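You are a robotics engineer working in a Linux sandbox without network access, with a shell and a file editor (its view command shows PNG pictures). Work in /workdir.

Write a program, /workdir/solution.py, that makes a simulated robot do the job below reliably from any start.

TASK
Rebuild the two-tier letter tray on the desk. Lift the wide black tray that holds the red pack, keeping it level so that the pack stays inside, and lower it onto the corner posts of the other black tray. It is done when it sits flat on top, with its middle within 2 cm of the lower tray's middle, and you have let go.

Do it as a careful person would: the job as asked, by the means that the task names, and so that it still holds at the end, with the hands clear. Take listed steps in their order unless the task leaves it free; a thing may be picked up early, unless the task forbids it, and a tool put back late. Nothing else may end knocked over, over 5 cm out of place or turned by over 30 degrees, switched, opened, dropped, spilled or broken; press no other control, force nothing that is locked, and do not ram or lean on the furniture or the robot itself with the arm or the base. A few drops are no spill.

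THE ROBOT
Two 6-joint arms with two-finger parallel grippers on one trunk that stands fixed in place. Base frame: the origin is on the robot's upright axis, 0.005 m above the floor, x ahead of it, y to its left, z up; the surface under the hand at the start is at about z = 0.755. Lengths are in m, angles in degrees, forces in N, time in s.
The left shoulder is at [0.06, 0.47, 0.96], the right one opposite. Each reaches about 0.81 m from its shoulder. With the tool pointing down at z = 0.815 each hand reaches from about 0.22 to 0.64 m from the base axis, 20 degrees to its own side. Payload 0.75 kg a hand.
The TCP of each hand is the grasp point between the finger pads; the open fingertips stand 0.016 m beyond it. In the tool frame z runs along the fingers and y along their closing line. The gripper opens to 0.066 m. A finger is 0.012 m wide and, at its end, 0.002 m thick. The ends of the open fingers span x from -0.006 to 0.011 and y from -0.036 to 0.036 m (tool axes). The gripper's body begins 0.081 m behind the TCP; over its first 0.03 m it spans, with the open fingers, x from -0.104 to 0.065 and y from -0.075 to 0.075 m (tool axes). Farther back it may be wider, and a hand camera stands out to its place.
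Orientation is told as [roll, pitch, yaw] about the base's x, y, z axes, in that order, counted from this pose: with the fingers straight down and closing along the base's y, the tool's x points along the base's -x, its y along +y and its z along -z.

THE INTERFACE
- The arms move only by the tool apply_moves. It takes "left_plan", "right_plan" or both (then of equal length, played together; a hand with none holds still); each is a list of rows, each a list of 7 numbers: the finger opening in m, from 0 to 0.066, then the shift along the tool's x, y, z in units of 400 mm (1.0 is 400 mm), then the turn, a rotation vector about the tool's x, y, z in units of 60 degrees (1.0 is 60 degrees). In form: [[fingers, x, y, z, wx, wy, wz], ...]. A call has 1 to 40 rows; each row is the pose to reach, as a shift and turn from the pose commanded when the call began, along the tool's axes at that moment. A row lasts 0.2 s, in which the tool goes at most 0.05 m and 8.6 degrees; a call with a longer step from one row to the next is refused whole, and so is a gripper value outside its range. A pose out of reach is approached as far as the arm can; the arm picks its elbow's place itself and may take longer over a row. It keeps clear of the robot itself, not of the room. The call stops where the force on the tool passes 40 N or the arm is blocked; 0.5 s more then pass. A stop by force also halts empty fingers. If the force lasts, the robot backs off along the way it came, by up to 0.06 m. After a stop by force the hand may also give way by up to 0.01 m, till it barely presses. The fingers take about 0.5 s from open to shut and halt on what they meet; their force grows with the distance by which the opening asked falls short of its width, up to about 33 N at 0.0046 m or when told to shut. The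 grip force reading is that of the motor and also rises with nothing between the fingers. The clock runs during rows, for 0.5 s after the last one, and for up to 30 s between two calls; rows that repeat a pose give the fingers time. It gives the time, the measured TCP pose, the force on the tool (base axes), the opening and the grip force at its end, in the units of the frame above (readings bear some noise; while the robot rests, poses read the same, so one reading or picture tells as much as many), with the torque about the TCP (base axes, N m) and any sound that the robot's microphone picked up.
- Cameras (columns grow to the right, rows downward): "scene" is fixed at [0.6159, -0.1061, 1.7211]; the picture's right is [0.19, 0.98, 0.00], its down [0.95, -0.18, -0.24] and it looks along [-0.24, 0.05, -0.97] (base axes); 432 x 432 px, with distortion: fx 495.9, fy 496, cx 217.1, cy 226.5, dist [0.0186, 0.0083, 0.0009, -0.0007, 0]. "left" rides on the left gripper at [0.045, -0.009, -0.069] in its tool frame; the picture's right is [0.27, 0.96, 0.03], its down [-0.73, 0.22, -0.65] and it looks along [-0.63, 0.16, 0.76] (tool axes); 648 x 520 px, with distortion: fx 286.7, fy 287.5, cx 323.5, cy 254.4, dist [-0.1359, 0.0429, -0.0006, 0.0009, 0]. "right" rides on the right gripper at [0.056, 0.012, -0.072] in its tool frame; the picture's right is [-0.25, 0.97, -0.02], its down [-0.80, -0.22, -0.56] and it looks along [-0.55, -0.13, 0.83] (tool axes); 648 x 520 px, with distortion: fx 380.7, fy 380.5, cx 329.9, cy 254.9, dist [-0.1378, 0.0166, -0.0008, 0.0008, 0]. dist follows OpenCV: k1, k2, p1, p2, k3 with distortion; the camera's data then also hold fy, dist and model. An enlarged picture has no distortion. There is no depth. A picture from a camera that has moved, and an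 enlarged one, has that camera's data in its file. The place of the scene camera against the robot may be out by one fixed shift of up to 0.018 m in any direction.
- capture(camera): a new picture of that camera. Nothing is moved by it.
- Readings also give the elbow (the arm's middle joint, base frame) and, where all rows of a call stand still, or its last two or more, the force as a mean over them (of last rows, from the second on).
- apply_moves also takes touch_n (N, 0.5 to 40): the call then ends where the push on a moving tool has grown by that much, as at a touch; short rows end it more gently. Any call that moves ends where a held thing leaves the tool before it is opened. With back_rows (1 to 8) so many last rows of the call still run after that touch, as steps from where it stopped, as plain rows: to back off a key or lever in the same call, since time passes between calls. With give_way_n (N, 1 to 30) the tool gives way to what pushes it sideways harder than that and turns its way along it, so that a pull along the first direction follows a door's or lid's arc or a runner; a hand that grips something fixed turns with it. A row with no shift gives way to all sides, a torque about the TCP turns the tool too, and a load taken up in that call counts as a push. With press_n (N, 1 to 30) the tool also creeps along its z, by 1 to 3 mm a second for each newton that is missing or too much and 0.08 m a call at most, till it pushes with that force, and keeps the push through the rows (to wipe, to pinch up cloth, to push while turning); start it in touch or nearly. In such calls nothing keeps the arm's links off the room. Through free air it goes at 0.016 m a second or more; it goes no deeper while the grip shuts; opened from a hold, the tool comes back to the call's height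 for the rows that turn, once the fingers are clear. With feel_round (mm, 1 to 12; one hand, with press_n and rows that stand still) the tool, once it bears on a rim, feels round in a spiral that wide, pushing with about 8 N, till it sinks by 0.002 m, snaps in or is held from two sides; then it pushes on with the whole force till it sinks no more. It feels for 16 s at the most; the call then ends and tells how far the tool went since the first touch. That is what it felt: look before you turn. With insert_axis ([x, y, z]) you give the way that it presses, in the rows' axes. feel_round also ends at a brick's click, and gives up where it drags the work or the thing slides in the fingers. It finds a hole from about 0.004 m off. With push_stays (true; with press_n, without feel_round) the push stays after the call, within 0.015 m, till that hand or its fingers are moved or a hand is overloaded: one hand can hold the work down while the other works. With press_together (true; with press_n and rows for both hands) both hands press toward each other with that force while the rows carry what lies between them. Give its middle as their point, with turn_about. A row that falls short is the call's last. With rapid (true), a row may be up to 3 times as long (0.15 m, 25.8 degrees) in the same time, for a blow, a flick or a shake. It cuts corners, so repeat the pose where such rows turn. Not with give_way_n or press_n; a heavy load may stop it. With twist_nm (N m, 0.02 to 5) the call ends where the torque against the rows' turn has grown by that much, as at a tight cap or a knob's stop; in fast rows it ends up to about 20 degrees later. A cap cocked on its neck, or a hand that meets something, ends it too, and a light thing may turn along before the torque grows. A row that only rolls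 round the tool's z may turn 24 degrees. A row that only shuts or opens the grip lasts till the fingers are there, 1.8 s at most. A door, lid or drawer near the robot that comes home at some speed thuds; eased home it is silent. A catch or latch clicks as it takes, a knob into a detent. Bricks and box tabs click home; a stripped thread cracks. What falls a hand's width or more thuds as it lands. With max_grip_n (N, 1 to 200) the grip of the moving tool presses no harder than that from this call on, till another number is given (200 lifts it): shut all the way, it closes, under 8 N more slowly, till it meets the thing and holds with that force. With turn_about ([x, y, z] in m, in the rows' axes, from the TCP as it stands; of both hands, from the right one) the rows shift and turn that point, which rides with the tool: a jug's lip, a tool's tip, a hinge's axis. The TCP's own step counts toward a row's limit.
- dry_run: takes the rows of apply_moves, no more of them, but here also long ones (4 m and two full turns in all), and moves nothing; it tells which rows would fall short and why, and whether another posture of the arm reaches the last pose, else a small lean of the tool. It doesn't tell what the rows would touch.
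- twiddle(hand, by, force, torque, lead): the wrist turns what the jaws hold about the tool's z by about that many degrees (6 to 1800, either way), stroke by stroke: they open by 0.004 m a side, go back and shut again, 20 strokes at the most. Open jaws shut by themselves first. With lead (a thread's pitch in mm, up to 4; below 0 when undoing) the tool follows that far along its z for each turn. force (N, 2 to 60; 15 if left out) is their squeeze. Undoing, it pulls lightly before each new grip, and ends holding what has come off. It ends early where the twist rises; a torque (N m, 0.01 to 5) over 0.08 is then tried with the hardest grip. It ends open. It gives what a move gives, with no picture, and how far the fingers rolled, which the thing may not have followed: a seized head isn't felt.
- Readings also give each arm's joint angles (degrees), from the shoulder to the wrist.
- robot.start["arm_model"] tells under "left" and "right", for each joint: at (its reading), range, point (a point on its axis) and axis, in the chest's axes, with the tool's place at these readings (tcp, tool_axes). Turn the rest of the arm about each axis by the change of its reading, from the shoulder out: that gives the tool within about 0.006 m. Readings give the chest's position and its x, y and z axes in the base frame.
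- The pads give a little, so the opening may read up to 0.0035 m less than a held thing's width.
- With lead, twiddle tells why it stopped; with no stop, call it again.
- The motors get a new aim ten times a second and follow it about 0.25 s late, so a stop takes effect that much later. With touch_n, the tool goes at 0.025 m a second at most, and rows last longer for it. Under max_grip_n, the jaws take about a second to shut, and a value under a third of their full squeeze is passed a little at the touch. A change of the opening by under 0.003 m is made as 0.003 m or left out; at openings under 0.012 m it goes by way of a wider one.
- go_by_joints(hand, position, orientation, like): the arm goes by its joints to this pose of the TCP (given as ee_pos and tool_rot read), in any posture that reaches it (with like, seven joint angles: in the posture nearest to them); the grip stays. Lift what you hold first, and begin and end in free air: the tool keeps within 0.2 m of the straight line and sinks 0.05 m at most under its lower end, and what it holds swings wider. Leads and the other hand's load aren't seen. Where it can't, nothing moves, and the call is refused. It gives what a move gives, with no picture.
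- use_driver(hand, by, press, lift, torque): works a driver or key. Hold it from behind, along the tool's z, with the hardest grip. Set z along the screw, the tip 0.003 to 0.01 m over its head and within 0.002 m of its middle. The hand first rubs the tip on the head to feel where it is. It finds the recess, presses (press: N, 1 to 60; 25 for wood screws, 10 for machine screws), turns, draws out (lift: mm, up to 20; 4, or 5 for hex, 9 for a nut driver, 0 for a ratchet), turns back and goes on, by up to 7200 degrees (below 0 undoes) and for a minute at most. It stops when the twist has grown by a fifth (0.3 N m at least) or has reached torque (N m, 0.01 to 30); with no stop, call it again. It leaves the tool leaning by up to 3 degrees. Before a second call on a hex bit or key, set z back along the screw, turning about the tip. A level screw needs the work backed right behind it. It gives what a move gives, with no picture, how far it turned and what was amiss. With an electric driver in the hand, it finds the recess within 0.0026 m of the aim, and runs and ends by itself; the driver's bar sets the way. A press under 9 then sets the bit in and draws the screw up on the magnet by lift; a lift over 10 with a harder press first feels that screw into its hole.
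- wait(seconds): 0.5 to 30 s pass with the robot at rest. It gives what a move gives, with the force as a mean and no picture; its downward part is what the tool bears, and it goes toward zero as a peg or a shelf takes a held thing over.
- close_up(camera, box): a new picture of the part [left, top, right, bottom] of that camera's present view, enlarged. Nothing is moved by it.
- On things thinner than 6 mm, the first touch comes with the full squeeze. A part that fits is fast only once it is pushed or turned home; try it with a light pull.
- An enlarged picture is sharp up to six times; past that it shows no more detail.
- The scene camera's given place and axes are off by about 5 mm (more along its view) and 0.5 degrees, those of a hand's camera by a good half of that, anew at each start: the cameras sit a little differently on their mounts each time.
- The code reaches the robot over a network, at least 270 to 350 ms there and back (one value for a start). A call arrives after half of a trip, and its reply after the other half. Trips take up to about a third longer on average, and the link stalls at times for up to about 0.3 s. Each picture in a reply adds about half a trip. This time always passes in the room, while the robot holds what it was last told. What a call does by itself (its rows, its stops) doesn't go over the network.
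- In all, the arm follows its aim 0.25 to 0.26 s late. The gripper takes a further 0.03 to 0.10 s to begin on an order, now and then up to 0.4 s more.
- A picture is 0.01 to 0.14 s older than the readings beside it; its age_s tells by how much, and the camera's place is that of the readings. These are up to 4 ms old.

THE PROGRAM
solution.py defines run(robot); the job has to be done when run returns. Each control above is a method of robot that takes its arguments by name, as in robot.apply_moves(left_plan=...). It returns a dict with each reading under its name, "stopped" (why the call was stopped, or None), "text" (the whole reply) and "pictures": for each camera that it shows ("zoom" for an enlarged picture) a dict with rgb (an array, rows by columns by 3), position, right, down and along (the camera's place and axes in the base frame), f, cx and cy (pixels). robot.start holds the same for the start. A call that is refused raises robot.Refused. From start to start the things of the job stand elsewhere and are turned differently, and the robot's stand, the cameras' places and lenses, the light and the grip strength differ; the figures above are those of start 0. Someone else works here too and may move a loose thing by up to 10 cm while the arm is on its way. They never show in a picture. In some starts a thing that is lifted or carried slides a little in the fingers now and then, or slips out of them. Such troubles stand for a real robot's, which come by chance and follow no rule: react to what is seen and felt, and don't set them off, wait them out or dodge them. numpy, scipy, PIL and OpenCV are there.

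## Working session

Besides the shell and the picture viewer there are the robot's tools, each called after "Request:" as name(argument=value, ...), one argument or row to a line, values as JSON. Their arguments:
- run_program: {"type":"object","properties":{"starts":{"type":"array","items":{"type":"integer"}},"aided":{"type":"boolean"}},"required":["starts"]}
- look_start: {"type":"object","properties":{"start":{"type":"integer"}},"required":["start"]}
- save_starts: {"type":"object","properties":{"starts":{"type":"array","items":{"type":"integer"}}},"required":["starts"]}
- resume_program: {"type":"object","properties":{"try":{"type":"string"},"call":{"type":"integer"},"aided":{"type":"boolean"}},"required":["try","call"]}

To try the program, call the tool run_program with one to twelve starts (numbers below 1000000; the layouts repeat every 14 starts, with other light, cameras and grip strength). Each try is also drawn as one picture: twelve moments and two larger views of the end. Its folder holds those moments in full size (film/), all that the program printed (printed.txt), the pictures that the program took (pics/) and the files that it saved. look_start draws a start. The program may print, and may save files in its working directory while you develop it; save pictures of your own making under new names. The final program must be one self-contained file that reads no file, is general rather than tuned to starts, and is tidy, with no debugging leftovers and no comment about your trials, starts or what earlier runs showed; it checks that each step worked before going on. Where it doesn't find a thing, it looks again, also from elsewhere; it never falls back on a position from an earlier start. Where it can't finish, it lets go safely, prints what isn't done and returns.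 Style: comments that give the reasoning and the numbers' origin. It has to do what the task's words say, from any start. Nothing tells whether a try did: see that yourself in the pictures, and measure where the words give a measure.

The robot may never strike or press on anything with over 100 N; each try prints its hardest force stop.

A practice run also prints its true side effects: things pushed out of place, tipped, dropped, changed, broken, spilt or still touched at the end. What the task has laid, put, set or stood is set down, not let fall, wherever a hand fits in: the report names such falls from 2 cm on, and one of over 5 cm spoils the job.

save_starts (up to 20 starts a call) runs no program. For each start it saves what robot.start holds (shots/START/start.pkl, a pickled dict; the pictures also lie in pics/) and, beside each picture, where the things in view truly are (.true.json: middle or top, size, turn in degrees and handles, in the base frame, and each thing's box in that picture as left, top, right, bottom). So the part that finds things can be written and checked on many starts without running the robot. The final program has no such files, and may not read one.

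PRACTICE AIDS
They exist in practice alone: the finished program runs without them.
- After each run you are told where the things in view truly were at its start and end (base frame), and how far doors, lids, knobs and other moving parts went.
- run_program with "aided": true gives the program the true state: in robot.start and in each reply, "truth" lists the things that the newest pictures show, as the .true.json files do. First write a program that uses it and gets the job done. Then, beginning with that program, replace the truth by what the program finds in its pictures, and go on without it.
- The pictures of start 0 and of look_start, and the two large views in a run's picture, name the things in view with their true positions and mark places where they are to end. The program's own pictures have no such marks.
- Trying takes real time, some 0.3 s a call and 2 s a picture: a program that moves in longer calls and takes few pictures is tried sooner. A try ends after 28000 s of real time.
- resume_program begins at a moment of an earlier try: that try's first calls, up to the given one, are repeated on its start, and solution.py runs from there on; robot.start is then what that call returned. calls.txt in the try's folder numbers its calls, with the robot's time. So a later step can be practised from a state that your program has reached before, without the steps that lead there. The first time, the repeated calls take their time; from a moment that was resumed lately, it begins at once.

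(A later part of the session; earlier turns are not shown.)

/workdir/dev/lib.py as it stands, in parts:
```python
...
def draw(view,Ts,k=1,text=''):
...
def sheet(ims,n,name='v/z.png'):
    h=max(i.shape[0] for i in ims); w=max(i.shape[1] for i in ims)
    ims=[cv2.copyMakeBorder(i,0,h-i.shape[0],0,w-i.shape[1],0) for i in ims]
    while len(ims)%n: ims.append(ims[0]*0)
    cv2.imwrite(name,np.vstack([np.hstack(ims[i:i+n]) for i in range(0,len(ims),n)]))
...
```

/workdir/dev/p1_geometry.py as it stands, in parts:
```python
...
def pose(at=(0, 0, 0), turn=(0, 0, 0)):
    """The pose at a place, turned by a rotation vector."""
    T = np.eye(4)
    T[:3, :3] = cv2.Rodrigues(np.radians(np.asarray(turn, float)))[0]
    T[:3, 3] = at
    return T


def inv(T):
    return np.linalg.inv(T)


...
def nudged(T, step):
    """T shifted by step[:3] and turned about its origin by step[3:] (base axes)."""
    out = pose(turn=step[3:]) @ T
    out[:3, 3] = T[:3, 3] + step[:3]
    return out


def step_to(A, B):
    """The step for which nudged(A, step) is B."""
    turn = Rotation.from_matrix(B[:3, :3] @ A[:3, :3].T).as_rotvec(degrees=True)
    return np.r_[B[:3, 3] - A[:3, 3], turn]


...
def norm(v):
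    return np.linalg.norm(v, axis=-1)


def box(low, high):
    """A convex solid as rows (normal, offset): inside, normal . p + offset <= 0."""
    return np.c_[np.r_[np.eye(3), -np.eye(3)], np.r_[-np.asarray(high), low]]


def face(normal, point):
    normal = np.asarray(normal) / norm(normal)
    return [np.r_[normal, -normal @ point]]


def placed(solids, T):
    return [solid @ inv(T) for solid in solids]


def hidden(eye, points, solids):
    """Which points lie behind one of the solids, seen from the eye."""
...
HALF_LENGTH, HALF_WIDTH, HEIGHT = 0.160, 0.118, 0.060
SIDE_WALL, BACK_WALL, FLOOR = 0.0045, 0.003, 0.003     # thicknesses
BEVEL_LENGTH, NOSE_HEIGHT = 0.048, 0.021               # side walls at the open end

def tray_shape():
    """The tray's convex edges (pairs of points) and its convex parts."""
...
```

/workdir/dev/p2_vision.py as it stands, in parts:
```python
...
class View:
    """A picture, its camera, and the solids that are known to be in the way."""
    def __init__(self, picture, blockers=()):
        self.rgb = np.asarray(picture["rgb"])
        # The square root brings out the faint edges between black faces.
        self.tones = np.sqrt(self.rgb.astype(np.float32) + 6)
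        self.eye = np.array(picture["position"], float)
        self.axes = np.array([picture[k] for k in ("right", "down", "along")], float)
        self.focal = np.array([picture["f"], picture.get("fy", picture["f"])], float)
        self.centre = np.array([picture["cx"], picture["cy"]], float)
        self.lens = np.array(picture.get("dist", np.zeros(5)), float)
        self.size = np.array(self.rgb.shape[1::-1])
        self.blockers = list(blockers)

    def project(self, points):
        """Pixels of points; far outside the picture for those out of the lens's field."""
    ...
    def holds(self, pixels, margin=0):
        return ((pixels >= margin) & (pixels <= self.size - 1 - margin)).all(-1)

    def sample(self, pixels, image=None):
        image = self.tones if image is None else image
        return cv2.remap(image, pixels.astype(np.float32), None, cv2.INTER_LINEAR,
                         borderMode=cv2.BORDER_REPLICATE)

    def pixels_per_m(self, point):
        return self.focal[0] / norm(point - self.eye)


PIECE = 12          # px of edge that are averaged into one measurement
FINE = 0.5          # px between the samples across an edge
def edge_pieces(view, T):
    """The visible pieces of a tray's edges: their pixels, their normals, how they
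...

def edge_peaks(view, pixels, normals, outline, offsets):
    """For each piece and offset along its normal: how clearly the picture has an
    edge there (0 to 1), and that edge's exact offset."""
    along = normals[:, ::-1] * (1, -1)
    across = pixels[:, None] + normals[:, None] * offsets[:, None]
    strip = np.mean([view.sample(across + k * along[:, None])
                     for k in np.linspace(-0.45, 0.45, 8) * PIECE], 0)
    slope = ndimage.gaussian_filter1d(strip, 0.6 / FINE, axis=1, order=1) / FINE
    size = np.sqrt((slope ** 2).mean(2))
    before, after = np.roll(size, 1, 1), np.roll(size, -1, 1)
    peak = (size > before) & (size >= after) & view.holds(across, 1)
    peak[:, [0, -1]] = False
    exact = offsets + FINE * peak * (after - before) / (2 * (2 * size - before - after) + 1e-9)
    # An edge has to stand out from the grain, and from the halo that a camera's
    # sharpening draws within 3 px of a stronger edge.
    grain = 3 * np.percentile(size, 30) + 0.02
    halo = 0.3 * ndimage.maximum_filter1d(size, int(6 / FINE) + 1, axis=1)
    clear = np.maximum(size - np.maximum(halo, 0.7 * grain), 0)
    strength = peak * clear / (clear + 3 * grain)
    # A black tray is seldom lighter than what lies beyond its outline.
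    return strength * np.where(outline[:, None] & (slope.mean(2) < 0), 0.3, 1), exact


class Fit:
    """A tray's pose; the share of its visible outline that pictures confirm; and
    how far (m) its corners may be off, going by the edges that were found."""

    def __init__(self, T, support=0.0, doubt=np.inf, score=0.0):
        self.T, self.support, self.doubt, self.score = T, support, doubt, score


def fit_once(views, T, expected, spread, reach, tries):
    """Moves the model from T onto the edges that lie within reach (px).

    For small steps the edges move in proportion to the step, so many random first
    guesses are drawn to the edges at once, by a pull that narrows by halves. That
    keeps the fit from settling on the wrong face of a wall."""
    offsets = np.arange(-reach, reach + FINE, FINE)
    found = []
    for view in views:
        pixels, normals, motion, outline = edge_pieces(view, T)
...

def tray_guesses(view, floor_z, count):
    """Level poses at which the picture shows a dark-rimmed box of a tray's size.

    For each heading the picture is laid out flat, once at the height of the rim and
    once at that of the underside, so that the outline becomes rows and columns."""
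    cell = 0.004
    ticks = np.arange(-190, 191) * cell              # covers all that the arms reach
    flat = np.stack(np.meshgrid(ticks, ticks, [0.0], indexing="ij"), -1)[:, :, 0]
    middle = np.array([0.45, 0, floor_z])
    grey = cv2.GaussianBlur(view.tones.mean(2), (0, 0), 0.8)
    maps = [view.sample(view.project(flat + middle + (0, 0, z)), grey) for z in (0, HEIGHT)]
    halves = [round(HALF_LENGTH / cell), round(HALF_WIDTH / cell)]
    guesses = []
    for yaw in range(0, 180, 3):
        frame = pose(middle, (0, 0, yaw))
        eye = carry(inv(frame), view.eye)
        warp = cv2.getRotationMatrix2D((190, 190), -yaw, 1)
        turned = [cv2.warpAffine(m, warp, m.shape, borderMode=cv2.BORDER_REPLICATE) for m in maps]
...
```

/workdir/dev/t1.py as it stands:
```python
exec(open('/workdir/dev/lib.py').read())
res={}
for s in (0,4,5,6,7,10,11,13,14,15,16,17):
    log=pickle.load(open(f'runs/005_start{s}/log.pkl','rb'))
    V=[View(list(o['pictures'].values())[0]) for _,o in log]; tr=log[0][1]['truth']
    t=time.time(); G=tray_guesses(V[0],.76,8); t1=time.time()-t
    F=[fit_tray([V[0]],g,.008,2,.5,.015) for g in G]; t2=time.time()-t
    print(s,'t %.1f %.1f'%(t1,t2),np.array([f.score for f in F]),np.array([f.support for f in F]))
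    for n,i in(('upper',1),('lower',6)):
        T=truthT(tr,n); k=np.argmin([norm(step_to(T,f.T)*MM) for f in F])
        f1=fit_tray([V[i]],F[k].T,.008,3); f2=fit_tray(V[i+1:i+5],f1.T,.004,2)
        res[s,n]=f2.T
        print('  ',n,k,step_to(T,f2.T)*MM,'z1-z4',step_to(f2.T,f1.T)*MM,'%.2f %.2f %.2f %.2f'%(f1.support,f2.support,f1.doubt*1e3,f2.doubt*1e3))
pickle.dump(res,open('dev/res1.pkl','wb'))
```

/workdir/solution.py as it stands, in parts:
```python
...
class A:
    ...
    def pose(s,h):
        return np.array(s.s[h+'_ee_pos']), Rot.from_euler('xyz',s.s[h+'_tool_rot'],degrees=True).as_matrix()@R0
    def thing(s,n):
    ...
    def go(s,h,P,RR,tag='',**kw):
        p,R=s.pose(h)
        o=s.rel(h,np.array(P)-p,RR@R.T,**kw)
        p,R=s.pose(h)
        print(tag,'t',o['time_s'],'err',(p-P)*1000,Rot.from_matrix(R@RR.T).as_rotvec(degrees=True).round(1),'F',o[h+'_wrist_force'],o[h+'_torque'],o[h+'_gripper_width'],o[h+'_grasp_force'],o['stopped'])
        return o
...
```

View /workdir/v/z.png

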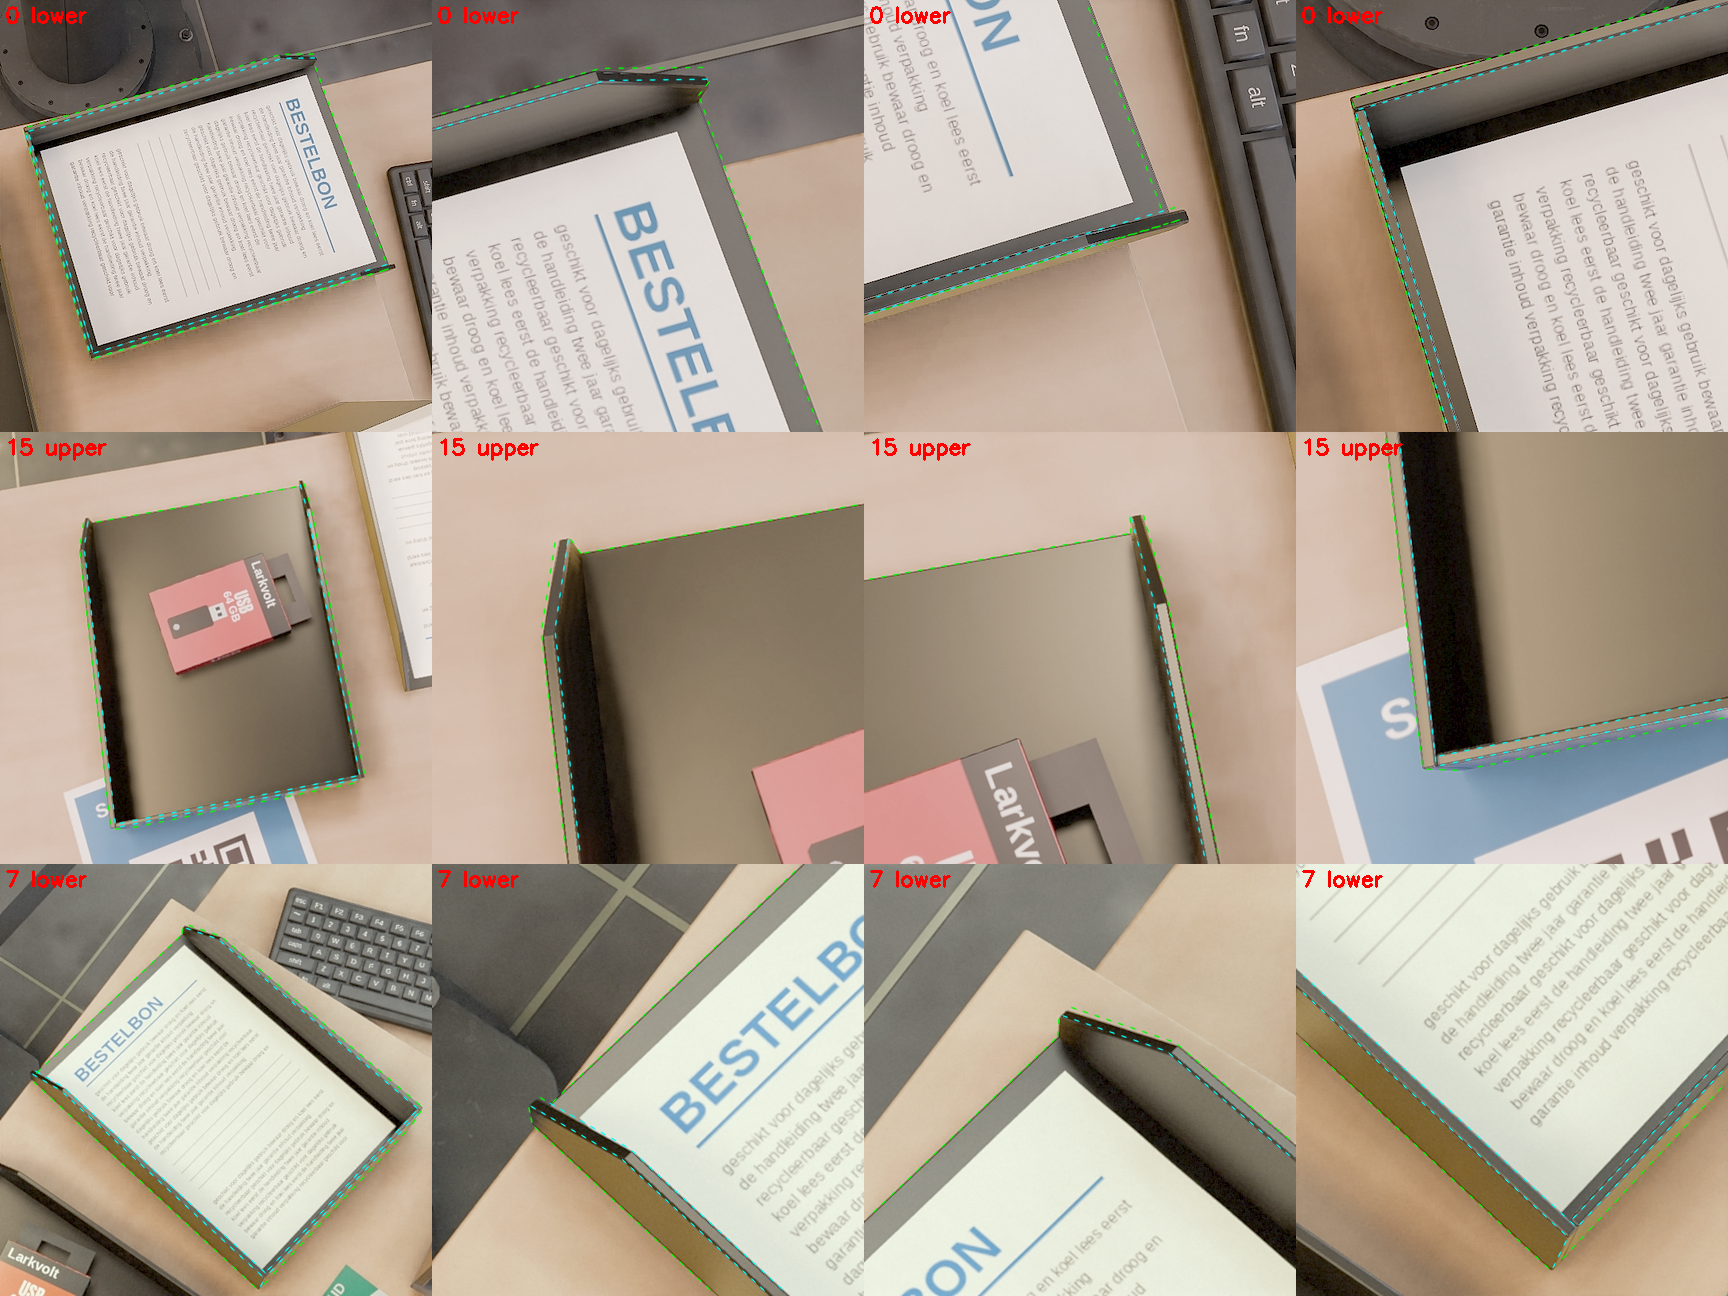

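```bash
cd /workdir && python3 - <<'E'
s=open('dev/p2_vision.py').read()
a=s.index('def edge_peaks'); b=s.index('def tray_guesses')
s=s[:a]+'''def edge_peaks(view, pixels, normals, outline, offsets):
    """For each piece and offset along its normal: how clearly the picture has an
    edge there (0 to 1), and that edge's exact offset."""
    along = normals[:, ::-1] * (1, -1)
    across = pixels[:, None] + normals[:, None] * offsets[:, None]
    strip = np.mean([view.sample(across + k * along[:, None], view.rgb)
                     for k in np.linspace(-0.45, 0.45, 10) * PIECE], 0)
    slope = ndimage.gaussian_filter1d(strip, 0.6 / FINE, axis=1, order=1) / FINE
    size = np.sqrt((slope ** 2).mean(2))
    before, after = np.roll(size, 1, 1), np.roll(size, -1, 1)
    peak = (size > before) & (size >= after) & view.holds(across, 1)
    peak[:, [0, -1]] = False
    exact = offsets + FINE * peak * (after - before) / (2 * (2 * size - before - after) + 1e-9)
    # An edge has to stand out from the halo that a camera's sharpening draws within
    # 3 px of a stronger one, and from the grain. Edges between black faces are
    # faint, so each is weighed against the brightness round it.
    halo = 0.3 * ndimage.maximum_filter1d(size, int(6 / FINE) + 1, axis=1)
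    grain = 2 * np.percentile(size, 20) + 0.2
    clear = np.maximum(size - np.maximum(halo, grain), 0)
    strength = peak * clear / (clear + grain + 0.4 * np.sqrt(strip.mean(2)))
    # A black tray is seldom lighter than what lies beyond its outline.
    return strength * np.where(outline[:, None] & (slope.mean(2) < 0), 0.3, 1), exact


class Fit:
    """A tray's pose; the share of its visible outline that pictures confirm; and
    how far (m) its corners may be off, going by the edges that were found."""

    def __init__(self, T, support=0.0, doubt=np.inf, score=0.0):
        self.T, self.support, self.doubt, self.score = T, support, doubt, score


def fit_once(views, T, expected, spread, reach, tries):
    """Moves the model from T onto the edges that lie within reach (px).

    For small steps the edges move in proportion to the step, so many guesses can be
    drawn to the edges at once. The first ones are random; later ones hop from the
    best so far, so that the fit does not stay on the wrong face of a wall."""
    offsets = np.arange(-reach, reach + FINE, FINE)
    found = []
    for view in views:
        pixels, normals, motion, outline = edge_pieces(view, T)
        if len(pixels):
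            found.append((motion, outline, *edge_peaks(view, pixels, normals, outline, offsets)))
    if sum(f[1].sum() for f in found) < 10 or not any(f[2].any() for f in found):
        return Fit(T)
    motion, outline, strength, exact = (np.concatenate(f) for f in zip(*found))
    share = np.where(outline, 1.0, 0.6)
    products = (motion[:, :, None] * motion[:, None]).reshape(-1, 36)
    prior, home = np.diag(1 / np.square(spread)), step_to(T, expected)
    rows = np.arange(len(motion)) * len(offsets)
    widths = [w for w in (5.6, 2.8) if w <= reach / 5] + [1.4, 0.7]
    pulls, aims = {}, {}
    for width in widths:
        kernel = np.exp(-0.5 * np.minimum(((offsets[:, None] - offsets) / width) ** 2, 60))
        pulls[width] = (strength @ kernel).ravel()
        aims[width] = ((strength * exact) @ kernel).ravel() / (pulls[width] + 1e-9)

    def cells(steps):
        at = np.rint((steps @ motion.T + reach) / FINE)
        return rows + np.clip(at, 0, len(offsets) - 1).astype(int)

    def settle(steps, widths):
        for width in np.repeat(widths, 4):
            at = cells(steps)
            pull = pulls[width][at]
            weight = share * pull / (pull + 0.15) / width ** 2
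            stiffness = (weight @ products).reshape(-1, 6, 6) + prior
            load = (weight * aims[width][at]) @ motion + prior @ home
            steps = np.linalg.solve(stiffness, load[..., None])[..., 0]
        met = pulls[0.7][cells(steps)]
        score = np.log1p(met / 0.15) @ share - (((steps - home) / spread) ** 2).sum(1)
        k = score.argmax()
        return score[k], steps[k], met[k], stiffness[k]

    best = settle(np.zeros((1, 6)), [0.7, 0.7])
    random = np.random.default_rng(0)
    scatter = inv(prior + products.mean(0).reshape(6, 6) / (reach / 5) ** 2)
    give = motion @ inv(prior + motion.T @ motion)     # moves one piece, the others least
    give /= (give * motion).sum(1, keepdims=True) + 1e-12
    for stage in range(4 if tries else 0):
        if stage == 0:
            trial = settle(random.normal(size=(tries, 6)) @ np.linalg.cholesky(scatter).T, widths)
        else:
            odds = strength.ravel().astype(float) ** 2
            peak = random.choice(strength.size, tries, p=odds / odds.sum())
            piece = peak // len(offsets)
            miss = exact.ravel()[peak] - motion[piece] @ best[1]
            trial = settle(best[1] + give[piece] * miss[:, None], [1.4, 0.7])
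        best = max(best, trial, key=lambda result: result[0])
    score, step, met, stiffness = best
    variance = np.diag(inv(stiffness))
    doubt = np.sqrt(variance[:3].sum() + variance[3:].sum() * np.radians(HALF_LENGTH) ** 2)
    return Fit(nudged(T, step), (met[outline] > 0.1).mean(), doubt, score / share.sum())


def fit_tray(views, expected, shift, turn, tilt=None, lift=None):
    """The tray near an expected pose, from which it may well differ by shift (m)
    and turn, and by tilt and lift where these are known better."""
    tilt, lift = tilt or turn, lift or shift
    spread = np.array([shift, shift, lift, tilt, tilt, turn])
    scale = max(view.pixels_per_m(expected[:3, 3]) for view in views)
    wide = int(np.clip(2 * scale * (shift + np.radians(turn) * HALF_WIDTH), 12, 70))
    fit = Fit(expected)
    for reach, tries in ((wide, 120), (max(wide // 2, 12), 60), (12, 0)):
        fit = fit_once(views, fit.T, expected, spread, reach, tries)
    return fit


'''+s[b:]
s=s.replace('''        self.rgb = np.asarray(picture["rgb"])
        # The square root brings out the faint edges between black faces.
        self.tones = np.sqrt(self.rgb.astype(np.float32) + 6)
''','''        self.rgb = np.array(picture["rgb"], np.float32)
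''').replace('''image=None):
        image = self.tones if image is None else image
''','''image):
''').replace("view.tones.mean(2)","np.sqrt(view.rgb.mean(2) + 6)")
open('dev/p2_vision.py','w').write(s)
E
sed -i 's/0.048, 0.021 /0.048, 0.018 /' dev/p1_geometry.py; python3 dev/t1.py | grep -v " t "
cat > dev/t3.py <<'E'
exec(open('/workdir/dev/lib.py').read())
res=pickle.load(open('dev/res1.pkl','rb')); D=[]
for (s,n),T in res.items():
    log=pickle.load(open(f'runs/005_start{s}/log.pkl','rb'));i=1 if n=='upper' else 6
    D.append(([View(list(o['pictures'].values())[0]) for _,o in log[i+1:i+5]],T))
def tot():
    global TRAY_EDGES,TRAY_PARTS
    TRAY_EDGES,TRAY_PARTS=tray_shape()
    return np.mean([fit_once(V,T,T,np.array([.01,.01,.01,2,2,2]),12,6).score for V,T in D])
for rep in range(2):
  for name,st in (('NOSE_HEIGHT',.001),('BEVEL_LENGTH',.001),('HALF_WIDTH',.0001),('HEIGHT',.0005),('SIDE_WALL',.0002),('BACK_WALL',.0002),('FLOOR',.0003)):
    v0=globals()[name]; sc=[]
    for k in range(-3,4):
        globals()[name]=v0+k*st; sc.append(tot())
    globals()[name]=v0+(np.argmax(sc)-3)*st
    print(name,round(globals()[name],5),np.array(sc)*100)
E
python3 dev/t3.py
```

```text
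   upper 0 [-16.74  -5.92  10.88   0.00  -0.05  -0.16] z1-z4 [-0.20 -0.04  0.95  0.38 -0.01 -0.01] 0.91 0.99 1.02 0.22
   lower 2 [-16.40  -4.53   7.83   0.13   0.35  -0.31] z1-z4 [-2.79 -0.45 -2.23  0.49  2.05 -0.02] 0.85 0.98 0.94 0.21
   upper 2 [ -2.36 -13.15   4.88  -0.30  -0.26   0.22] z1-z4 [-0.23  0.55  1.04  0.50 -0.14  0.00] 1.00 0.99 1.05 0.22
   lower 0 [ -3.25 -12.61   3.72  -0.21   0.04   0.41] z1-z4 [ 0.48  0.32 -1.00 -0.16 -0.60  0.03] 1.00 0.98 1.08 0.23
   upper 0 [ 3.10 14.40  0.66  0.31 -0.66  0.06] z1-z4 [-0.46  0.02 -0.46 -0.19  0.58 -0.07] 1.00 1.00 1.69 0.35
   lower 1 [ 1.96 15.60  1.80  0.25 -0.38  0.04] z1-z4 [-0.40 -0.12  0.99 -0.02  0.00 -0.08] 0.92 0.90 1.12 0.25
   upper 0 [ 9.35 14.93  3.01  0.36 -0.36  0.13] z1-z4 [ 0.17  0.35  0.71  0.11 -0.38  0.08] 0.99 0.97 1.12 0.25
   lower 2 [ 9.47 15.65  3.92  0.59 -0.89 -0.27] z1-z4 [ 0.09 -0.32  0.48 -0.14  0.18  0.05] 0.99 1.00 1.24 0.26
   upper 0 [12.58 -6.96  0.12 -0.56 -0.41 -0.28] z1-z4 [-1.14  0.68 -3.30  0.55  0.70  0.08] 1.00 0.93 1.62 0.35
   lower 4 [12.41 -6.62 -3.13 -0.36 -0.08 -0.18] z1-z4 [ 0.10 -0.45  2.08 -0.10 -0.03 -0.06] 0.84 0.95 1.22 0.27
   upper 1 [-5.40 -7.10  4.24 -0.39 -0.47 -0.17] z1-z4 [ 0.28  0.14  0.47  0.08 -0.33  0.08] 0.98 0.99 1.23 0.26
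   lower 0 [-6.08 -6.82  2.84 -0.62 -0.13  0.09] z1-z4 [-0.01  0.59  0.68  0.48 -0.34  0.15] 0.99 0.98 2.00 0.40
   upper 1 [ 9.21  3.01  4.16  0.32 -0.01 -0.51] z1-z4 [ 0.19 -0.86 -1.20 -0.14  0.32 -0.16] 1.00 0.98 1.38 0.25
   lower 2 [10.19  2.76  4.08  0.00 -0.12 -0.52] z1-z4 [ 0.60  0.78  2.76  0.39 -0.64  0.19] 0.92 0.98 1.30 0.28
   upper 0 [ 5.80 -3.87  8.81 -0.42  0.09 -0.10] z1-z4 [ 0.01  0.09  0.70  0.46 -0.13 -0.02] 0.97 0.98 1.04 0.23
   lower 2 [ 6.97 -3.58  6.77 -0.30  0.17 -0.32] z1-z4 [ -5.44   4.65 -15.99  -0.07   0.01   0.02] 0.99 0.90 1.06 0.23
   upper 0 [-2.31  6.00  3.58 -0.14  0.22 -0.34] z1-z4 [ 0.21  0.50 -0.76  0.32 -0.15  0.05] 1.00 0.97 1.20 0.25
   lower 1 [-1.25  7.40  3.50 -0.03  0.44 -0.37] z1-z4 [-0.20  0.19  0.51 -0.23 -0.03 -0.11] 1.00 0.99 0.98 0.20
   upper 1 [-4.61  2.45 13.36 -0.37  0.17  0.16] z1-z4 [-0.21 -0.20  0.63  0.15 -0.11 -0.05] 0.88 0.99 1.31 0.26
   lower 3 [-2.96  2.63  9.80 -0.28  0.72 -0.33] z1-z4 [ 0.25 -0.62  1.24 -0.81 -0.48 -0.05] 0.94 0.96 1.04 0.22
   upper 0 [-3.90  3.57  2.44  0.84  0.56 -0.31] z1-z4 [-0.19  0.05  0.98  0.31 -0.02 -0.11] 1.00 0.96 0.91 0.31
   lower 3 [-2.45  4.88  7.70  0.76  0.71 -0.04] z1-z4 [ 0.74 -0.68  3.24 -0.51 -0.61  0.00] 1.00 0.92 0.97 0.21
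   upper 0 [-2.89 12.14 -7.10  0.58 -0.37  0.29] z1-z4 [ 0.34 -1.38 -2.42 -1.03  1.18 -0.25] 0.98 0.89 1.31 0.28
   lower 1 [-3.13 13.09 -4.45  1.21 -0.34 -0.27] z1-z4 [ 0.39  0.04 -0.87 -0.83  0.05 -0.07] 0.99 0.99 1.28 0.27
NOSE_HEIGHT 0.017 [ 160.72  161.58  161.95  161.02  159.68  158.30  157.11]
BEVEL_LENGTH 0.05 [ 158.37  159.41  160.91  161.95  162.86  163.51  162.84]
HALF_WIDTH 0.118 [ 160.78  162.42  162.89  163.51  162.52  161.27  158.91]
HEIGHT 0.06 [ 161.96  162.87  163.06  163.51  162.38  161.72  159.86]
SIDE_WALL 0.0047 [ 162.11  162.70  162.39  163.51  163.78  161.89  156.44]
BACK_WALL 0.003 [ 157.51  159.94  162.65  163.78  163.47  161.88  159.73]
FLOOR 0.0033 [ 163.73  163.88  163.80  163.78  164.02  163.76  163.81]
NOSE_HEIGHT 0.017 [ 160.23  161.37  163.00  164.02  163.70  162.25  160.51]
BEVEL_LENGTH 0.05 [ 161.25  162.31  163.50  164.02  163.31  161.72  160.13]
HALF_WIDTH 0.118 [ 160.51  162.53  163.59  164.02  163.52  162.49  160.28]
HEIGHT 0.06 [ 162.63  163.84  163.85  164.02  163.01  162.02  160.37]
SIDE_WALL 0.0047 [ 162.47  162.38  163.56  164.02  161.81  156.58  148.97]
BACK_WALL 0.003 [ 157.61  160.15  162.71  164.02  163.64  161.89  159.73]
FLOOR 0.0033 [ 163.88  163.80  163.78  164.02  163.76  163.81  163.50]
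```

```bash
cd /workdir && sed -i 's/0.048, 0.018 /0.050, 0.017 /; s/= 0.0045, 0.003, 0.003/= 0.0046, 0.003, 0.003/' dev/p1_geometry.py && cat > dev/p3_arm.py <<'E'


# ---------------------------------------------------------------------------
# The arms
# ---------------------------------------------------------------------------

FINGERS_DOWN = pose(turn=(0, 180, 0))
WIDE_OPEN = 0.066
FINGERTIP = 0.016           # beyond the TCP
# How far friction keeps each joint behind its command (half its lost motion on
# reversing). The shoulder's comes to a centimetre at the hand.
LAG = np.array([0.12, 1.05, 0.35, 0.12, 0.2, 0.15])


class Trouble(Exception):
    """A step has not worked; the text says what was seen or felt."""


def about(axis, angle):
    return pose(turn=np.eye(3)["xyz".index(axis)] * angle)


class Arm:
    """One arm. Its methods take and give poses as the motors read them; as_read and
    as_seen translate from and to the scene camera's frame, in which trays are kept."""

    def __init__(self, robot, readings, name):
        self.robot, self.readings, self.name = robot, readings, name
        model = robot.start["arm_model"][name]
        points = np.array([*model["point"], model["tcp"]]) + robot.start["chest position"]
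        self.shoulder = points[1]
        self.links = norm(np.diff(points[[1, 3, 5, 7]], axis=0))
        # Here the shoulder and elbow count from the straight arm, so their ranges shift.
        self.limits = np.delete(np.array(model["range"], float), 2, 0)
        self.limits[1:3] += (self.joints()[1:3] - np.array(model["at"])[[1, 3]])[:, None]
        self.command = self.tcp()
        self.droop = np.zeros(6)        # command less reading, apart from LAG
        self.opening = WIDE_OPEN
        self.shift = np.zeros(3)        # a place as read, less that place as seen
        self.skew = np.eye(4)           # the true tool in the tool as read
        camera = robot.start["pictures"][name]
        self.camera, self.camera_tcp = camera, self.tcp()

    def tcp(self):
        T = pose(self.readings[self.name + "_ee_pos"])
        angles = self.readings[self.name + "_tool_rot"]
        T[:3, :3] = Rotation.from_euler("xyz", angles, degrees=True).as_matrix()
        return T @ FINGERS_DOWN

    def joints(self):
        return self.solve(self.tcp())[0]

    def width(self):
        return self.readings[self.name + "_gripper_width"]

    def as_read(self, T):
        return pose(self.shift) @ T @ inv(self.skew)

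    def as_seen(self, T):
        return pose(-self.shift) @ T @ self.skew

    def solve(self, T):
        """Joint angles (elbow up, wrist bent down) for one pose or an array of them,
        and the wrist's distance from the shoulder."""
        upper, fore, hand = self.links
        wrist = T[..., :3, 3] - hand * T[..., :3, 2] - self.shoulder
        span = norm(wrist)
        swing = np.arctan2(wrist[..., 1], wrist[..., 0])
        bend = np.arccos(np.clip((span ** 2 - upper ** 2 - fore ** 2) / (2 * upper * fore), -1, 1))
        dip = (np.arctan2(norm(wrist[..., :2]), wrist[..., 2])
               - np.arctan2(fore * np.sin(bend), upper + fore * np.cos(bend)))
        forearm = Rotation.from_euler("ZY", np.stack([swing, dip + bend], -1).reshape(-1, 2))
        rest = forearm.inv().as_matrix().reshape(T[..., :3, :3].shape) @ T[..., :3, :3]
        angles = [swing, dip, bend, np.arctan2(rest[..., 1, 2], rest[..., 0, 2]),
                  np.arccos(np.clip(rest[..., 2, 2], -1, 1)),
                  np.arctan2(rest[..., 2, 1], -rest[..., 2, 0])]
        return np.degrees(np.stack(angles, -1)), span

    def frames(self, q):
        """The poses of the elbow, the wrist and the TCP; z runs along each link."""
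        upper, fore, hand = (pose((0, 0, length)) for length in self.links)
        elbow = pose(self.shoulder) @ about("z", q[0]) @ about("y", q[1]) @ upper
        wrist = elbow @ about("y", q[2]) @ about("z", q[3]) @ fore
        return elbow, wrist, wrist @ about("y", q[4]) @ about("z", q[5]) @ hand

    def fingers(self, width):
        """Wedges round the two fingers, in the tool's frame, with 3 mm to spare."""
        inner, tip = width / 2 - 0.003, FINGERTIP + 0.003
        wedge = np.r_[box((-0.04, inner, -0.09), (0.04, inner + 0.05, tip)),
                      face((0, 1, 0.55), (0, inner + 0.009, tip)),
                      face((1, 0, 0.15), (0.014, 0, tip)),
                      face((-1, 0, 0.15), (-0.009, 0, tip))]
        return [wedge, wedge * (1, -1, 1, 1)]

    def solids(self, q):
        """Generous boxes round the whole arm, in the scene camera's frame."""
        elbow, wrist, tcp = (self.as_seen(T) for T in self.frames(q))
        link = [box((-0.05, -0.05, -0.32), (0.05, 0.05, 0.04))]
        hand = [box((-0.05, -0.09, -0.14), (0.05, 0.09, -0.07)),
                box((-0.13, -0.04, -0.16), (0.08, 0.04, -0.06)),
                box((-0.05, -0.05, -0.23), (0.05, 0.05, -0.07))]
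        return placed(link, elbow) + placed(link, wrist) + placed(hand + self.fingers(0), tcp)

    def own_view(self, picture):
        return View(picture, placed(self.fingers(self.width()), self.tcp()))

    def send(self, commands):
        """Plays commanded poses as rows, then rests for two rows to settle."""
        poses = [self.command]
        for T in commands:
            first, step = poses[-1], step_to(poses[-1], T)
            n = int(max(norm(step[:3]) / 0.048, norm(step[3:]) / 8.2)) + 1     # a row's limits
            poses += [nudged(first, step * k / n) for k in range(1, n + 1)]
        poses = poses[1:] + poses[-1:] * 2
        for k in range(0, len(poses), 40):
            part = poses[k:k + 40]
            steps = [step_to(np.eye(4), inv(self.command) @ T) for T in part]
            rows = [np.r_[self.opening, s[:3] / 0.4, s[3:] / 60].tolist() for s in steps]
            reply = self.robot.apply_moves(**{self.name + "_plan": rows})
            self.readings.update(reply)
            if reply["stopped"]:
                self.command, self.droop = self.tcp(), np.zeros(6)
                raise Trouble(f"the {self.name} arm was stopped: {reply['stopped']}")
            self.command = part[-1]

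    def follow(self, path):
        """Goes through joint angles, each command leading by the joint's lag."""
        start = last = self.joints()
        lead = self.solve(self.command)[0] - start
        commands, way = [], np.zeros(6)
        for q in path:
            moving = abs(q - last) > 0.04          # less is lost in the readings' rounding
            way = np.where(moving, np.sign(q - last), way)
            last = np.where(moving, q, last)
            lead = np.where(moving, self.droop + way * LAG, lead)
            commands.append(self.frames(q + lead)[2])
        self.send(commands)
        # What a joint missed is put down to droop; half of it after a short move,
        # where sticking and slipping scatter the result by some 0.15 degrees.
        trust = np.where(abs(path[-1] - start) > 2, 0.8, 0.5) * abs(way)
        self.droop += trust * np.clip(path[-1] - self.joints(), -2, 2)

    def glide(self, poses, pace=0.025):
        """Goes through poses along straight lines, by pace (m) a row. A degree counts
        as 5 mm: so far it swings the far corner of a held tray."""
        path, first = [], self.tcp()
        for T in poses:
            step = step_to(first, T)
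            n = int(max(norm(step[:3]), 0.005 * norm(step[3:])) / pace) + 1
            path += [nudged(first, step * k / n) for k in range(1, n + 1)]
            first = T
        self.follow(self.solve(np.array(path))[0])

    def swing(self, T):
        """Goes to a pose by the joints, so that none of them passes its range."""
        first, last = self.joints(), self.solve(T)[0]
        self.follow(np.linspace(first, last, int(abs(last - first).max() / 5) + 2)[1:])

    def settle(self, T, within=0.002):
        """Repeats the last bit of a move till the readings agree with its aim."""
        for _ in range(3):
            step = step_to(self.tcp(), T)
            if norm(step[:3]) < within and norm(step[3:]) < 1:
                return
            self.glide([T], 0.005)

    def set_fingers(self, opening):
        self.opening = opening
        self.send([self.command] * 2)
E
cat > dev/devtail.py <<'E'


class _Rec:
    def __init__(s, robot):
        s._r = robot; s.start = robot.start; s.Refused = robot.Refused; s.log = [("start", {}, robot.start)]
    def __getattr__(s, n):
        def f(**kw):
            o = getattr(s._r, n)(**kw); s.log.append((n, kw, o)); return o
        return f
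np.set_printoptions(precision=1,suppress=True,linewidth=200,floatmode='fixed',sign=' ')
MM=np.array([1000,1000,1000,1,1,1])
E
cat dev/p[1-3]_*.py dev/devtail.py > solution.py; cat >> solution.py <<'E'
def run(robot):
    import pickle
    robot=_Rec(robot); rd=dict(robot.start); out=open('dbg.txt','w'); keep=[]
    t=[t for t in rd['truth'] if 'upper' in t['name']][0]
    U=pose((*t['centre'][:2],t['foot_top_z'][0]),(0,0,t['yaw']))
    a=Arm(robot,rd,'right')
    for tag,X in (('look',pose((-.15,-.06,.25),(0,5,0))),('look2',pose((-.12,-.10,.17),(0,0,0))),('pre0',pose((.01,-.116,.10),(0,0,0))),('pre25',pose((-.01,-.116,.10),(0,-25,0))),('look25',pose((-.2,-.08,.17),(0,-10,0))),('preL',pose((-.01,.116,.11),(0,-10,0))),('look',pose((-.15,-.06,.25),(0,5,0)))):
        T=U@X@FINGERS_DOWN
        a.glide([T]); e1=step_to(T,a.tcp())*MM; a.settle(T); e2=step_to(T,a.tcp())*MM
        v=a.own_view(robot.capture(camera='right')['pictures']['right'])
        exp=a.tcp()@inv(a.as_seen(a.tcp()))@U
        f=fit_tray([v],exp,.02,4)
        rel=inv(a.tcp())@f.T; true=U@inv(rel)
        a.shift=a.tcp()[:3,3]-true[:3,3]; a.skew=inv(a.tcp())@pose(a.shift)@true
        print(tag,e1[:3],e2[:3],'shift',a.shift*1e3,'skew',step_to(np.eye(4),a.skew)[3:],'%.2f %.2f %.2f'%(f.support,f.doubt*1e3,f.score),file=out)
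        keep.append((robot.log[-1][2]['pictures']['right'],v.blockers,f.T,exp))
    out.close(); pickle.dump(keep,open('log.pkl','wb'))
E
python3 - <<'E'
exec(open('/workdir/dev/lib.py').read())
# front edge of the robot's stand: pixels read off the scene pictures
for s,pts in ((0,[(0,155),(260,105)]),(1,[(60,68),(200,64)]),(5,[(108,270),(115,20)]),(17,[(100,412),(432,362)]),(4,[(170,378),(430,297)])):
    v=View(pickle.load(open(f'shots/{s}/start.pkl','rb'))['pictures']['scene'])
    for p in pts:
        d=np.r_[(p-v.centre)/v.focal,1]@v.axes
        print(s,[(v.eye+d*(z-v.eye[2])/d[2])[:2]*1000 for z in (.85,.91)])
E
```

```text
0 [array([ 187.25, -439.13]), array([ 216.77, -416.20])]
0 [array([ 178.67,   62.47]), array([ 208.79,   50.86])]
1 [array([ 209.50, -422.93]), array([ 245.30, -405.64])]
1 [array([ 214.68, -191.88]), array([ 250.12, -191.02])]
5 [array([ 183.93, -186.36]), array([ 197.13, -189.42])]
5 [array([ 169.92,  294.52]), array([ 184.06,  259.19])]
17 [array([ 171.27,  263.77]), array([ 179.92,  251.22])]
17 [array([ 176.39, -233.52]), array([ 184.70, -212.22])]
4 [array([ 165.83,    6.18]), array([ 164.55,    1.59])]
4 [array([ 135.28, -435.21]), array([ 136.14, -408.83])]
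```

Request:
run_program(
  starts=[0,7,12,19],
  aided=true,
)

```text
start 0: the program ran to its end; ended at 38 s after 23 calls; force stops 0; side effects: none; picture: runs/006_start0/film.png
truly, at the start (base frame, m): upper letter tray middle [0.536, -0.27, 0.785], turned 3.0 degrees; lower letter tray middle [0.454, 0.06, 0.785], turned -84.0 degrees; memory stick pack middle [0.501, -0.252, 0.768], turned 13.0 degrees; order form middle [0.454, 0.06, 0.758], its own corners [[0.364, -0.098, 0.758], [0.573, -0.077, 0.759], [0.543, 0.219, 0.759], [0.334, 0.197, 0.758]], 100% lying open; HDMI cable box middle [0.721, 0.075, 0.895], turned 100.0 degrees; HDMI cable box middle [0.751, 0.081, 0.895], turned 100.0 degrees
truly, at the end (base frame, m): upper letter tray middle [0.536, -0.27, 0.785], turned 3.0 degrees; lower letter tray middle [0.454, 0.06, 0.785], turned -84.0 degrees; memory stick pack middle [0.501, -0.252, 0.768], turned 13.0 degrees; order form middle [0.454, 0.06, 0.758], its own corners [[0.364, -0.098, 0.758], [0.573, -0.077, 0.759], [0.543, 0.219, 0.759], [0.334, 0.197, 0.758]], 100% lying open; HDMI cable box middle [0.721, 0.075, 0.895], turned 100.0 degrees; HDMI cable box middle [0.751, 0.081, 0.895], turned 100.0 degrees

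start 7: the program ran to its end; ended at 37 s after 24 calls; force stops 0; side effects: none; picture: runs/006_start7/film.png
truly, at the start (base frame, m): upper letter tray middle [0.484, -0.175, 0.788], turned 4.0 degrees; lower letter tray middle [0.466, 0.132, 0.788], turned -5.0 degrees; order form middle [0.466, 0.132, 0.762], its own corners [[0.604, 0.013, 0.761], [0.623, 0.223, 0.762], [0.328, 0.25, 0.762], [0.309, 0.041, 0.761]], 100% lying open; memory stick pack middle [0.449, -0.157, 0.771], turned 14.0 degrees; HDMI cable box middle [0.745, 0.189, 0.886], turned 99.0 degrees
truly, at the end (base frame, m): upper letter tray middle [0.484, -0.175, 0.788], turned 4.0 degrees; lower letter tray middle [0.466, 0.132, 0.788], turned -5.0 degrees; memory stick pack middle [0.449, -0.157, 0.771], turned 14.0 degrees; order form middle [0.466, 0.132, 0.762], its own corners [[0.604, 0.013, 0.761], [0.623, 0.223, 0.762], [0.328, 0.25, 0.762], [0.309, 0.041, 0.761]], 100% lying open; HDMI cable box middle [0.745, 0.189, 0.886], turned 99.0 degrees

start 12: the program ran to its end; ended at 39 s after 25 calls; force stops 0; side effects: none; picture: runs/006_start12/film.png
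truly, at the start (base frame, m): upper letter tray middle [0.444, -0.212, 0.784], turned -4.0 degrees; lower letter tray middle [0.491, 0.113, 0.784], turned -4.0 degrees; memory stick pack middle [0.411, -0.19, 0.767], turned 6.0 degrees; order form middle [0.491, 0.113, 0.758], its own corners [[0.632, -0.002, 0.757], [0.647, 0.207, 0.758], [0.351, 0.229, 0.758], [0.335, 0.019, 0.757]], 100% lying open; HDMI cable box middle [0.722, 0.043, 0.877], turned 77.0 degrees; HDMI cable box middle [0.749, 0.036, 0.877], turned 77.0 degrees; prepaid card middle [0.682, -0.096, 0.755], turned 94.0 degrees
truly, at the end (base frame, m): upper letter tray middle [0.444, -0.212, 0.784], turned -4.0 degrees; lower letter tray middle [0.491, 0.113, 0.784], turned -4.0 degrees; memory stick pack middle [0.411, -0.19, 0.767], turned 6.0 degrees; order form middle [0.491, 0.113, 0.758], its own corners [[0.632, -0.002, 0.757], [0.647, 0.207, 0.758], [0.351, 0.229, 0.758], [0.335, 0.019, 0.757]], 100% lying open; HDMI cable box middle [0.722, 0.043, 0.877], turned 77.0 degrees; HDMI cable box middle [0.749, 0.036, 0.877], turned 77.0 degrees

start 19: the program ran to its end; ended at 36 s after 22 calls; force stops 0; side effects: none; picture: runs/006_start19/film.png
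truly, at the start (base frame, m): upper letter tray middle [0.475, -0.246, 0.797], turned 1.0 degrees; lower letter tray middle [0.454, 0.09, 0.797], turned -179.0 degrees; memory stick pack middle [0.441, -0.227, 0.78], turned 11.0 degrees; order form middle [0.454, 0.09, 0.771], its own corners [[0.304, 0.193, 0.77], [0.307, -0.017, 0.771], [0.604, -0.012, 0.771], [0.601, 0.198, 0.77]], 100% lying open
truly, at the end (base frame, m): upper letter tray middle [0.475, -0.246, 0.797], turned 1.0 degrees; lower letter tray middle [0.454, 0.09, 0.797], turned -179.0 degrees; memory stick pack middle [0.441, -0.227, 0.78], turned 11.0 degrees; order form middle [0.454, 0.09, 0.771], its own corners [[0.304, 0.193, 0.77], [0.307, -0.017, 0.771], [0.604, -0.012, 0.771], [0.601, 0.198, 0.77]], 100% lying open
```

```bash
cd /workdir && cat runs/006_*/dbg.txt; python3 - <<'E'
exec(open('/workdir/dev/lib.py').read())
ims=[]
for s in (0,12):
    k=pickle.load(open(f'runs/006_start{s}/log.pkl','rb'))
    for p,b,T,e in k[:3]:
        v=View(p,b); im=draw(v,[T])
        g=np.stack(np.meshgrid(np.linspace(-1.5,1.5,90),np.linspace(-1.2,1.2,72),[1.]),-1).reshape(-1,3)@v.axes+v.eye
        for q in v.project(g[hidden(v.eye,g,b)]): cv2.circle(im,(int(q[0]),int(q[1])),1,(0,0,255),-1)
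        ims.append(im)
sheet(ims,3)
E
```

```text
look [-0.0 -0.5  0.3] [-0.0 -0.5  0.3] shift [-2.3 -2.9 -3.1] skew [-0.0 -1.1 -0.6] 1.00 1.01 1.69
look2 [-2.7  0.1 -2.3] [-0.8 -0.3 -0.5] shift [ 0.2 -2.4 -0.8] skew [ 0.3 -1.8 -0.8] 1.00 2.98 1.72
pre0 [ 1.1  0.5 -1.7] [ 0.5 -0.3 -1.0] shift [-24.7  -4.0   0.1] skew [ 1.3  2.2 -0.3] 0.98 6.93 1.71
pre25 [ 0.3 -0.7  1.2] [ 0.3 -0.7  1.2] shift [-16.8  -4.2  -2.1] skew [ 0.2 -0.4 -1.3] 1.00 9.92 1.65
look25 [ 0.0 -1.3  3.7] [-0.6 -0.0  1.6] shift [-0.2 -2.8 -3.3] skew [-0.3 -1.3 -0.9] 1.00 0.77 1.52
preL [-0.0 -0.6 -8.6] [ 0.3 -0.3 -0.8] shift [ -6.9  -1.6 -23.2] skew [-5.2  4.3  0.7] 0.91 9.41 1.40
look [ 0.2 -0.7  3.1] [-0.2  0.4 -0.2] shift [-2.0 -2.1 -2.3] skew [-0.2 -1.2 -0.7] 0.98 1.04 1.64
look [ 1.0 -0.2  0.1] [ 1.0 -0.2  0.1] shift [ 1.9  4.2 -7.1] skew [ 1.5  1.0  0.1] 1.00 1.35 1.74
look2 [-0.6 -0.2 -3.2] [-0.3 -0.5 -1.5] shift [ 3.2  4.8 -5.5] skew [ 1.2  0.8 -0.1] 1.00 2.70 1.75
pre0 [-1.4  2.0 -2.3] [ 1.2  0.7 -0.4] shift [-21.8   5.3  -0.8] skew [ 2.4  4.7  0.3] 1.00 8.11 1.70
pre25 [ 1.0 -0.2  2.5] [-0.7  0.4 -0.9] shift [-24.1   7.7   1.1] skew [ 1.9  2.6 -0.4] 0.97 9.88 1.62
look25 [ 1.8 -0.1  3.7] [ 0.4 -1.0 -2.0] shift [  1.7   2.4 -17.5] skew [ 1.9  2.2 -0.1] 0.94 3.89 1.45
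preL [-1.7 -0.9 -6.7] [ 0.5  0.1 -1.3] shift [  9.8   8.1 -23.1] skew [-2.8  3.9  0.8] 0.87 10.95 1.36
look [-1.8  0.6  5.3] [ 1.4 -0.2  1.0] shift [ 2.1  4.4 -6.9] skew [ 1.5  0.9  0.0] 1.00 1.36 1.72
look [-0.1  0.5  0.1] [-0.1  0.5  0.1] shift [-9.2  2.7 -1.6] skew [ 4.6 -1.1 -7.2] 0.93 1.43 1.58
look2 [-0.6  0.4 -1.6] [-0.6  0.4 -1.6] shift [-7.5  2.9 -1.7] skew [ 4.3 -0.6 -8.5] 0.96 3.74 1.66
pre0 [-2.0  0.0 -3.7] [-0.0 -0.4 -1.6] shift [-33.0   0.4   4.8] skew [ 4.9  3.2 -8.5] 1.00 9.58 1.68
pre25 [ 1.9  1.7  2.3] [ 0.5  0.9  1.0] shift [-31.9  -5.0  -0.1] skew [  2.1   1.5 -10.7] 1.00 11.79 1.69
look25 [ 1.5 -3.0  2.9] [-0.5 -0.1  0.4] shift [-9.2  2.6 -3.2] skew [ 3.3 -1.7 -9.2] 0.96 1.13 1.63
preL [ 0.1 -0.7 -4.4] [-1.2 -0.7 -1.4] shift [-7.5 -1.3 -1.8] skew [ 3.1 -1.8 -8.8] 0.76 2.15 1.16
look [-0.5 -0.6  3.9] [-0.3 -0.4 -0.7] shift [-8.9  3.5 -1.2] skew [ 4.4 -1.2 -7.2] 0.93 1.44 1.59
look [ 0.2  0.2 -0.3] [ 0.2  0.2 -0.3] shift [-3.8  6.4 -0.5] skew [ 3.2 -0.0  0.9] 1.00 1.77 1.70
look2 [ 0.5  1.7 -2.1] [-0.3 -0.2 -1.9] shift [-1.3  7.0  1.6] skew [ 3.1 -0.4  0.3] 1.00 3.18 1.79
pre0 [-2.5 -1.7 -0.2] [-1.0  0.2 -0.5] shift [-0.1  3.4  3.0] skew [ 6.2  3.9  0.8] 0.93 10.42 1.55
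pre25 [ 1.2  1.7  1.9] [ 0.1  1.6 -0.4] shift [-16.4   3.4   2.5] skew [ 2.5  0.9 -0.9] 1.00 12.24 1.69
look25 [ 2.1 -2.1  2.7] [-1.2  0.5 -2.9] shift [-4.0  7.8 -0.6] skew [ 2.8 -0.5 -0.1] 1.00 1.23 1.63
preL [ 1.3 -4.1 -6.1] [ 0.1  0.1 -1.2] shift [ 0.4  6.6  2.0] skew [ 3.1 -1.4  0.1] 0.82 5.86 1.24
look [ 0.6  1.0  4.9] [-0.4 -0.4 -1.2] shift [-3.9  5.8 -1.2] skew [ 3.3  0.0  0.9] 1.00 1.76 1.70
```

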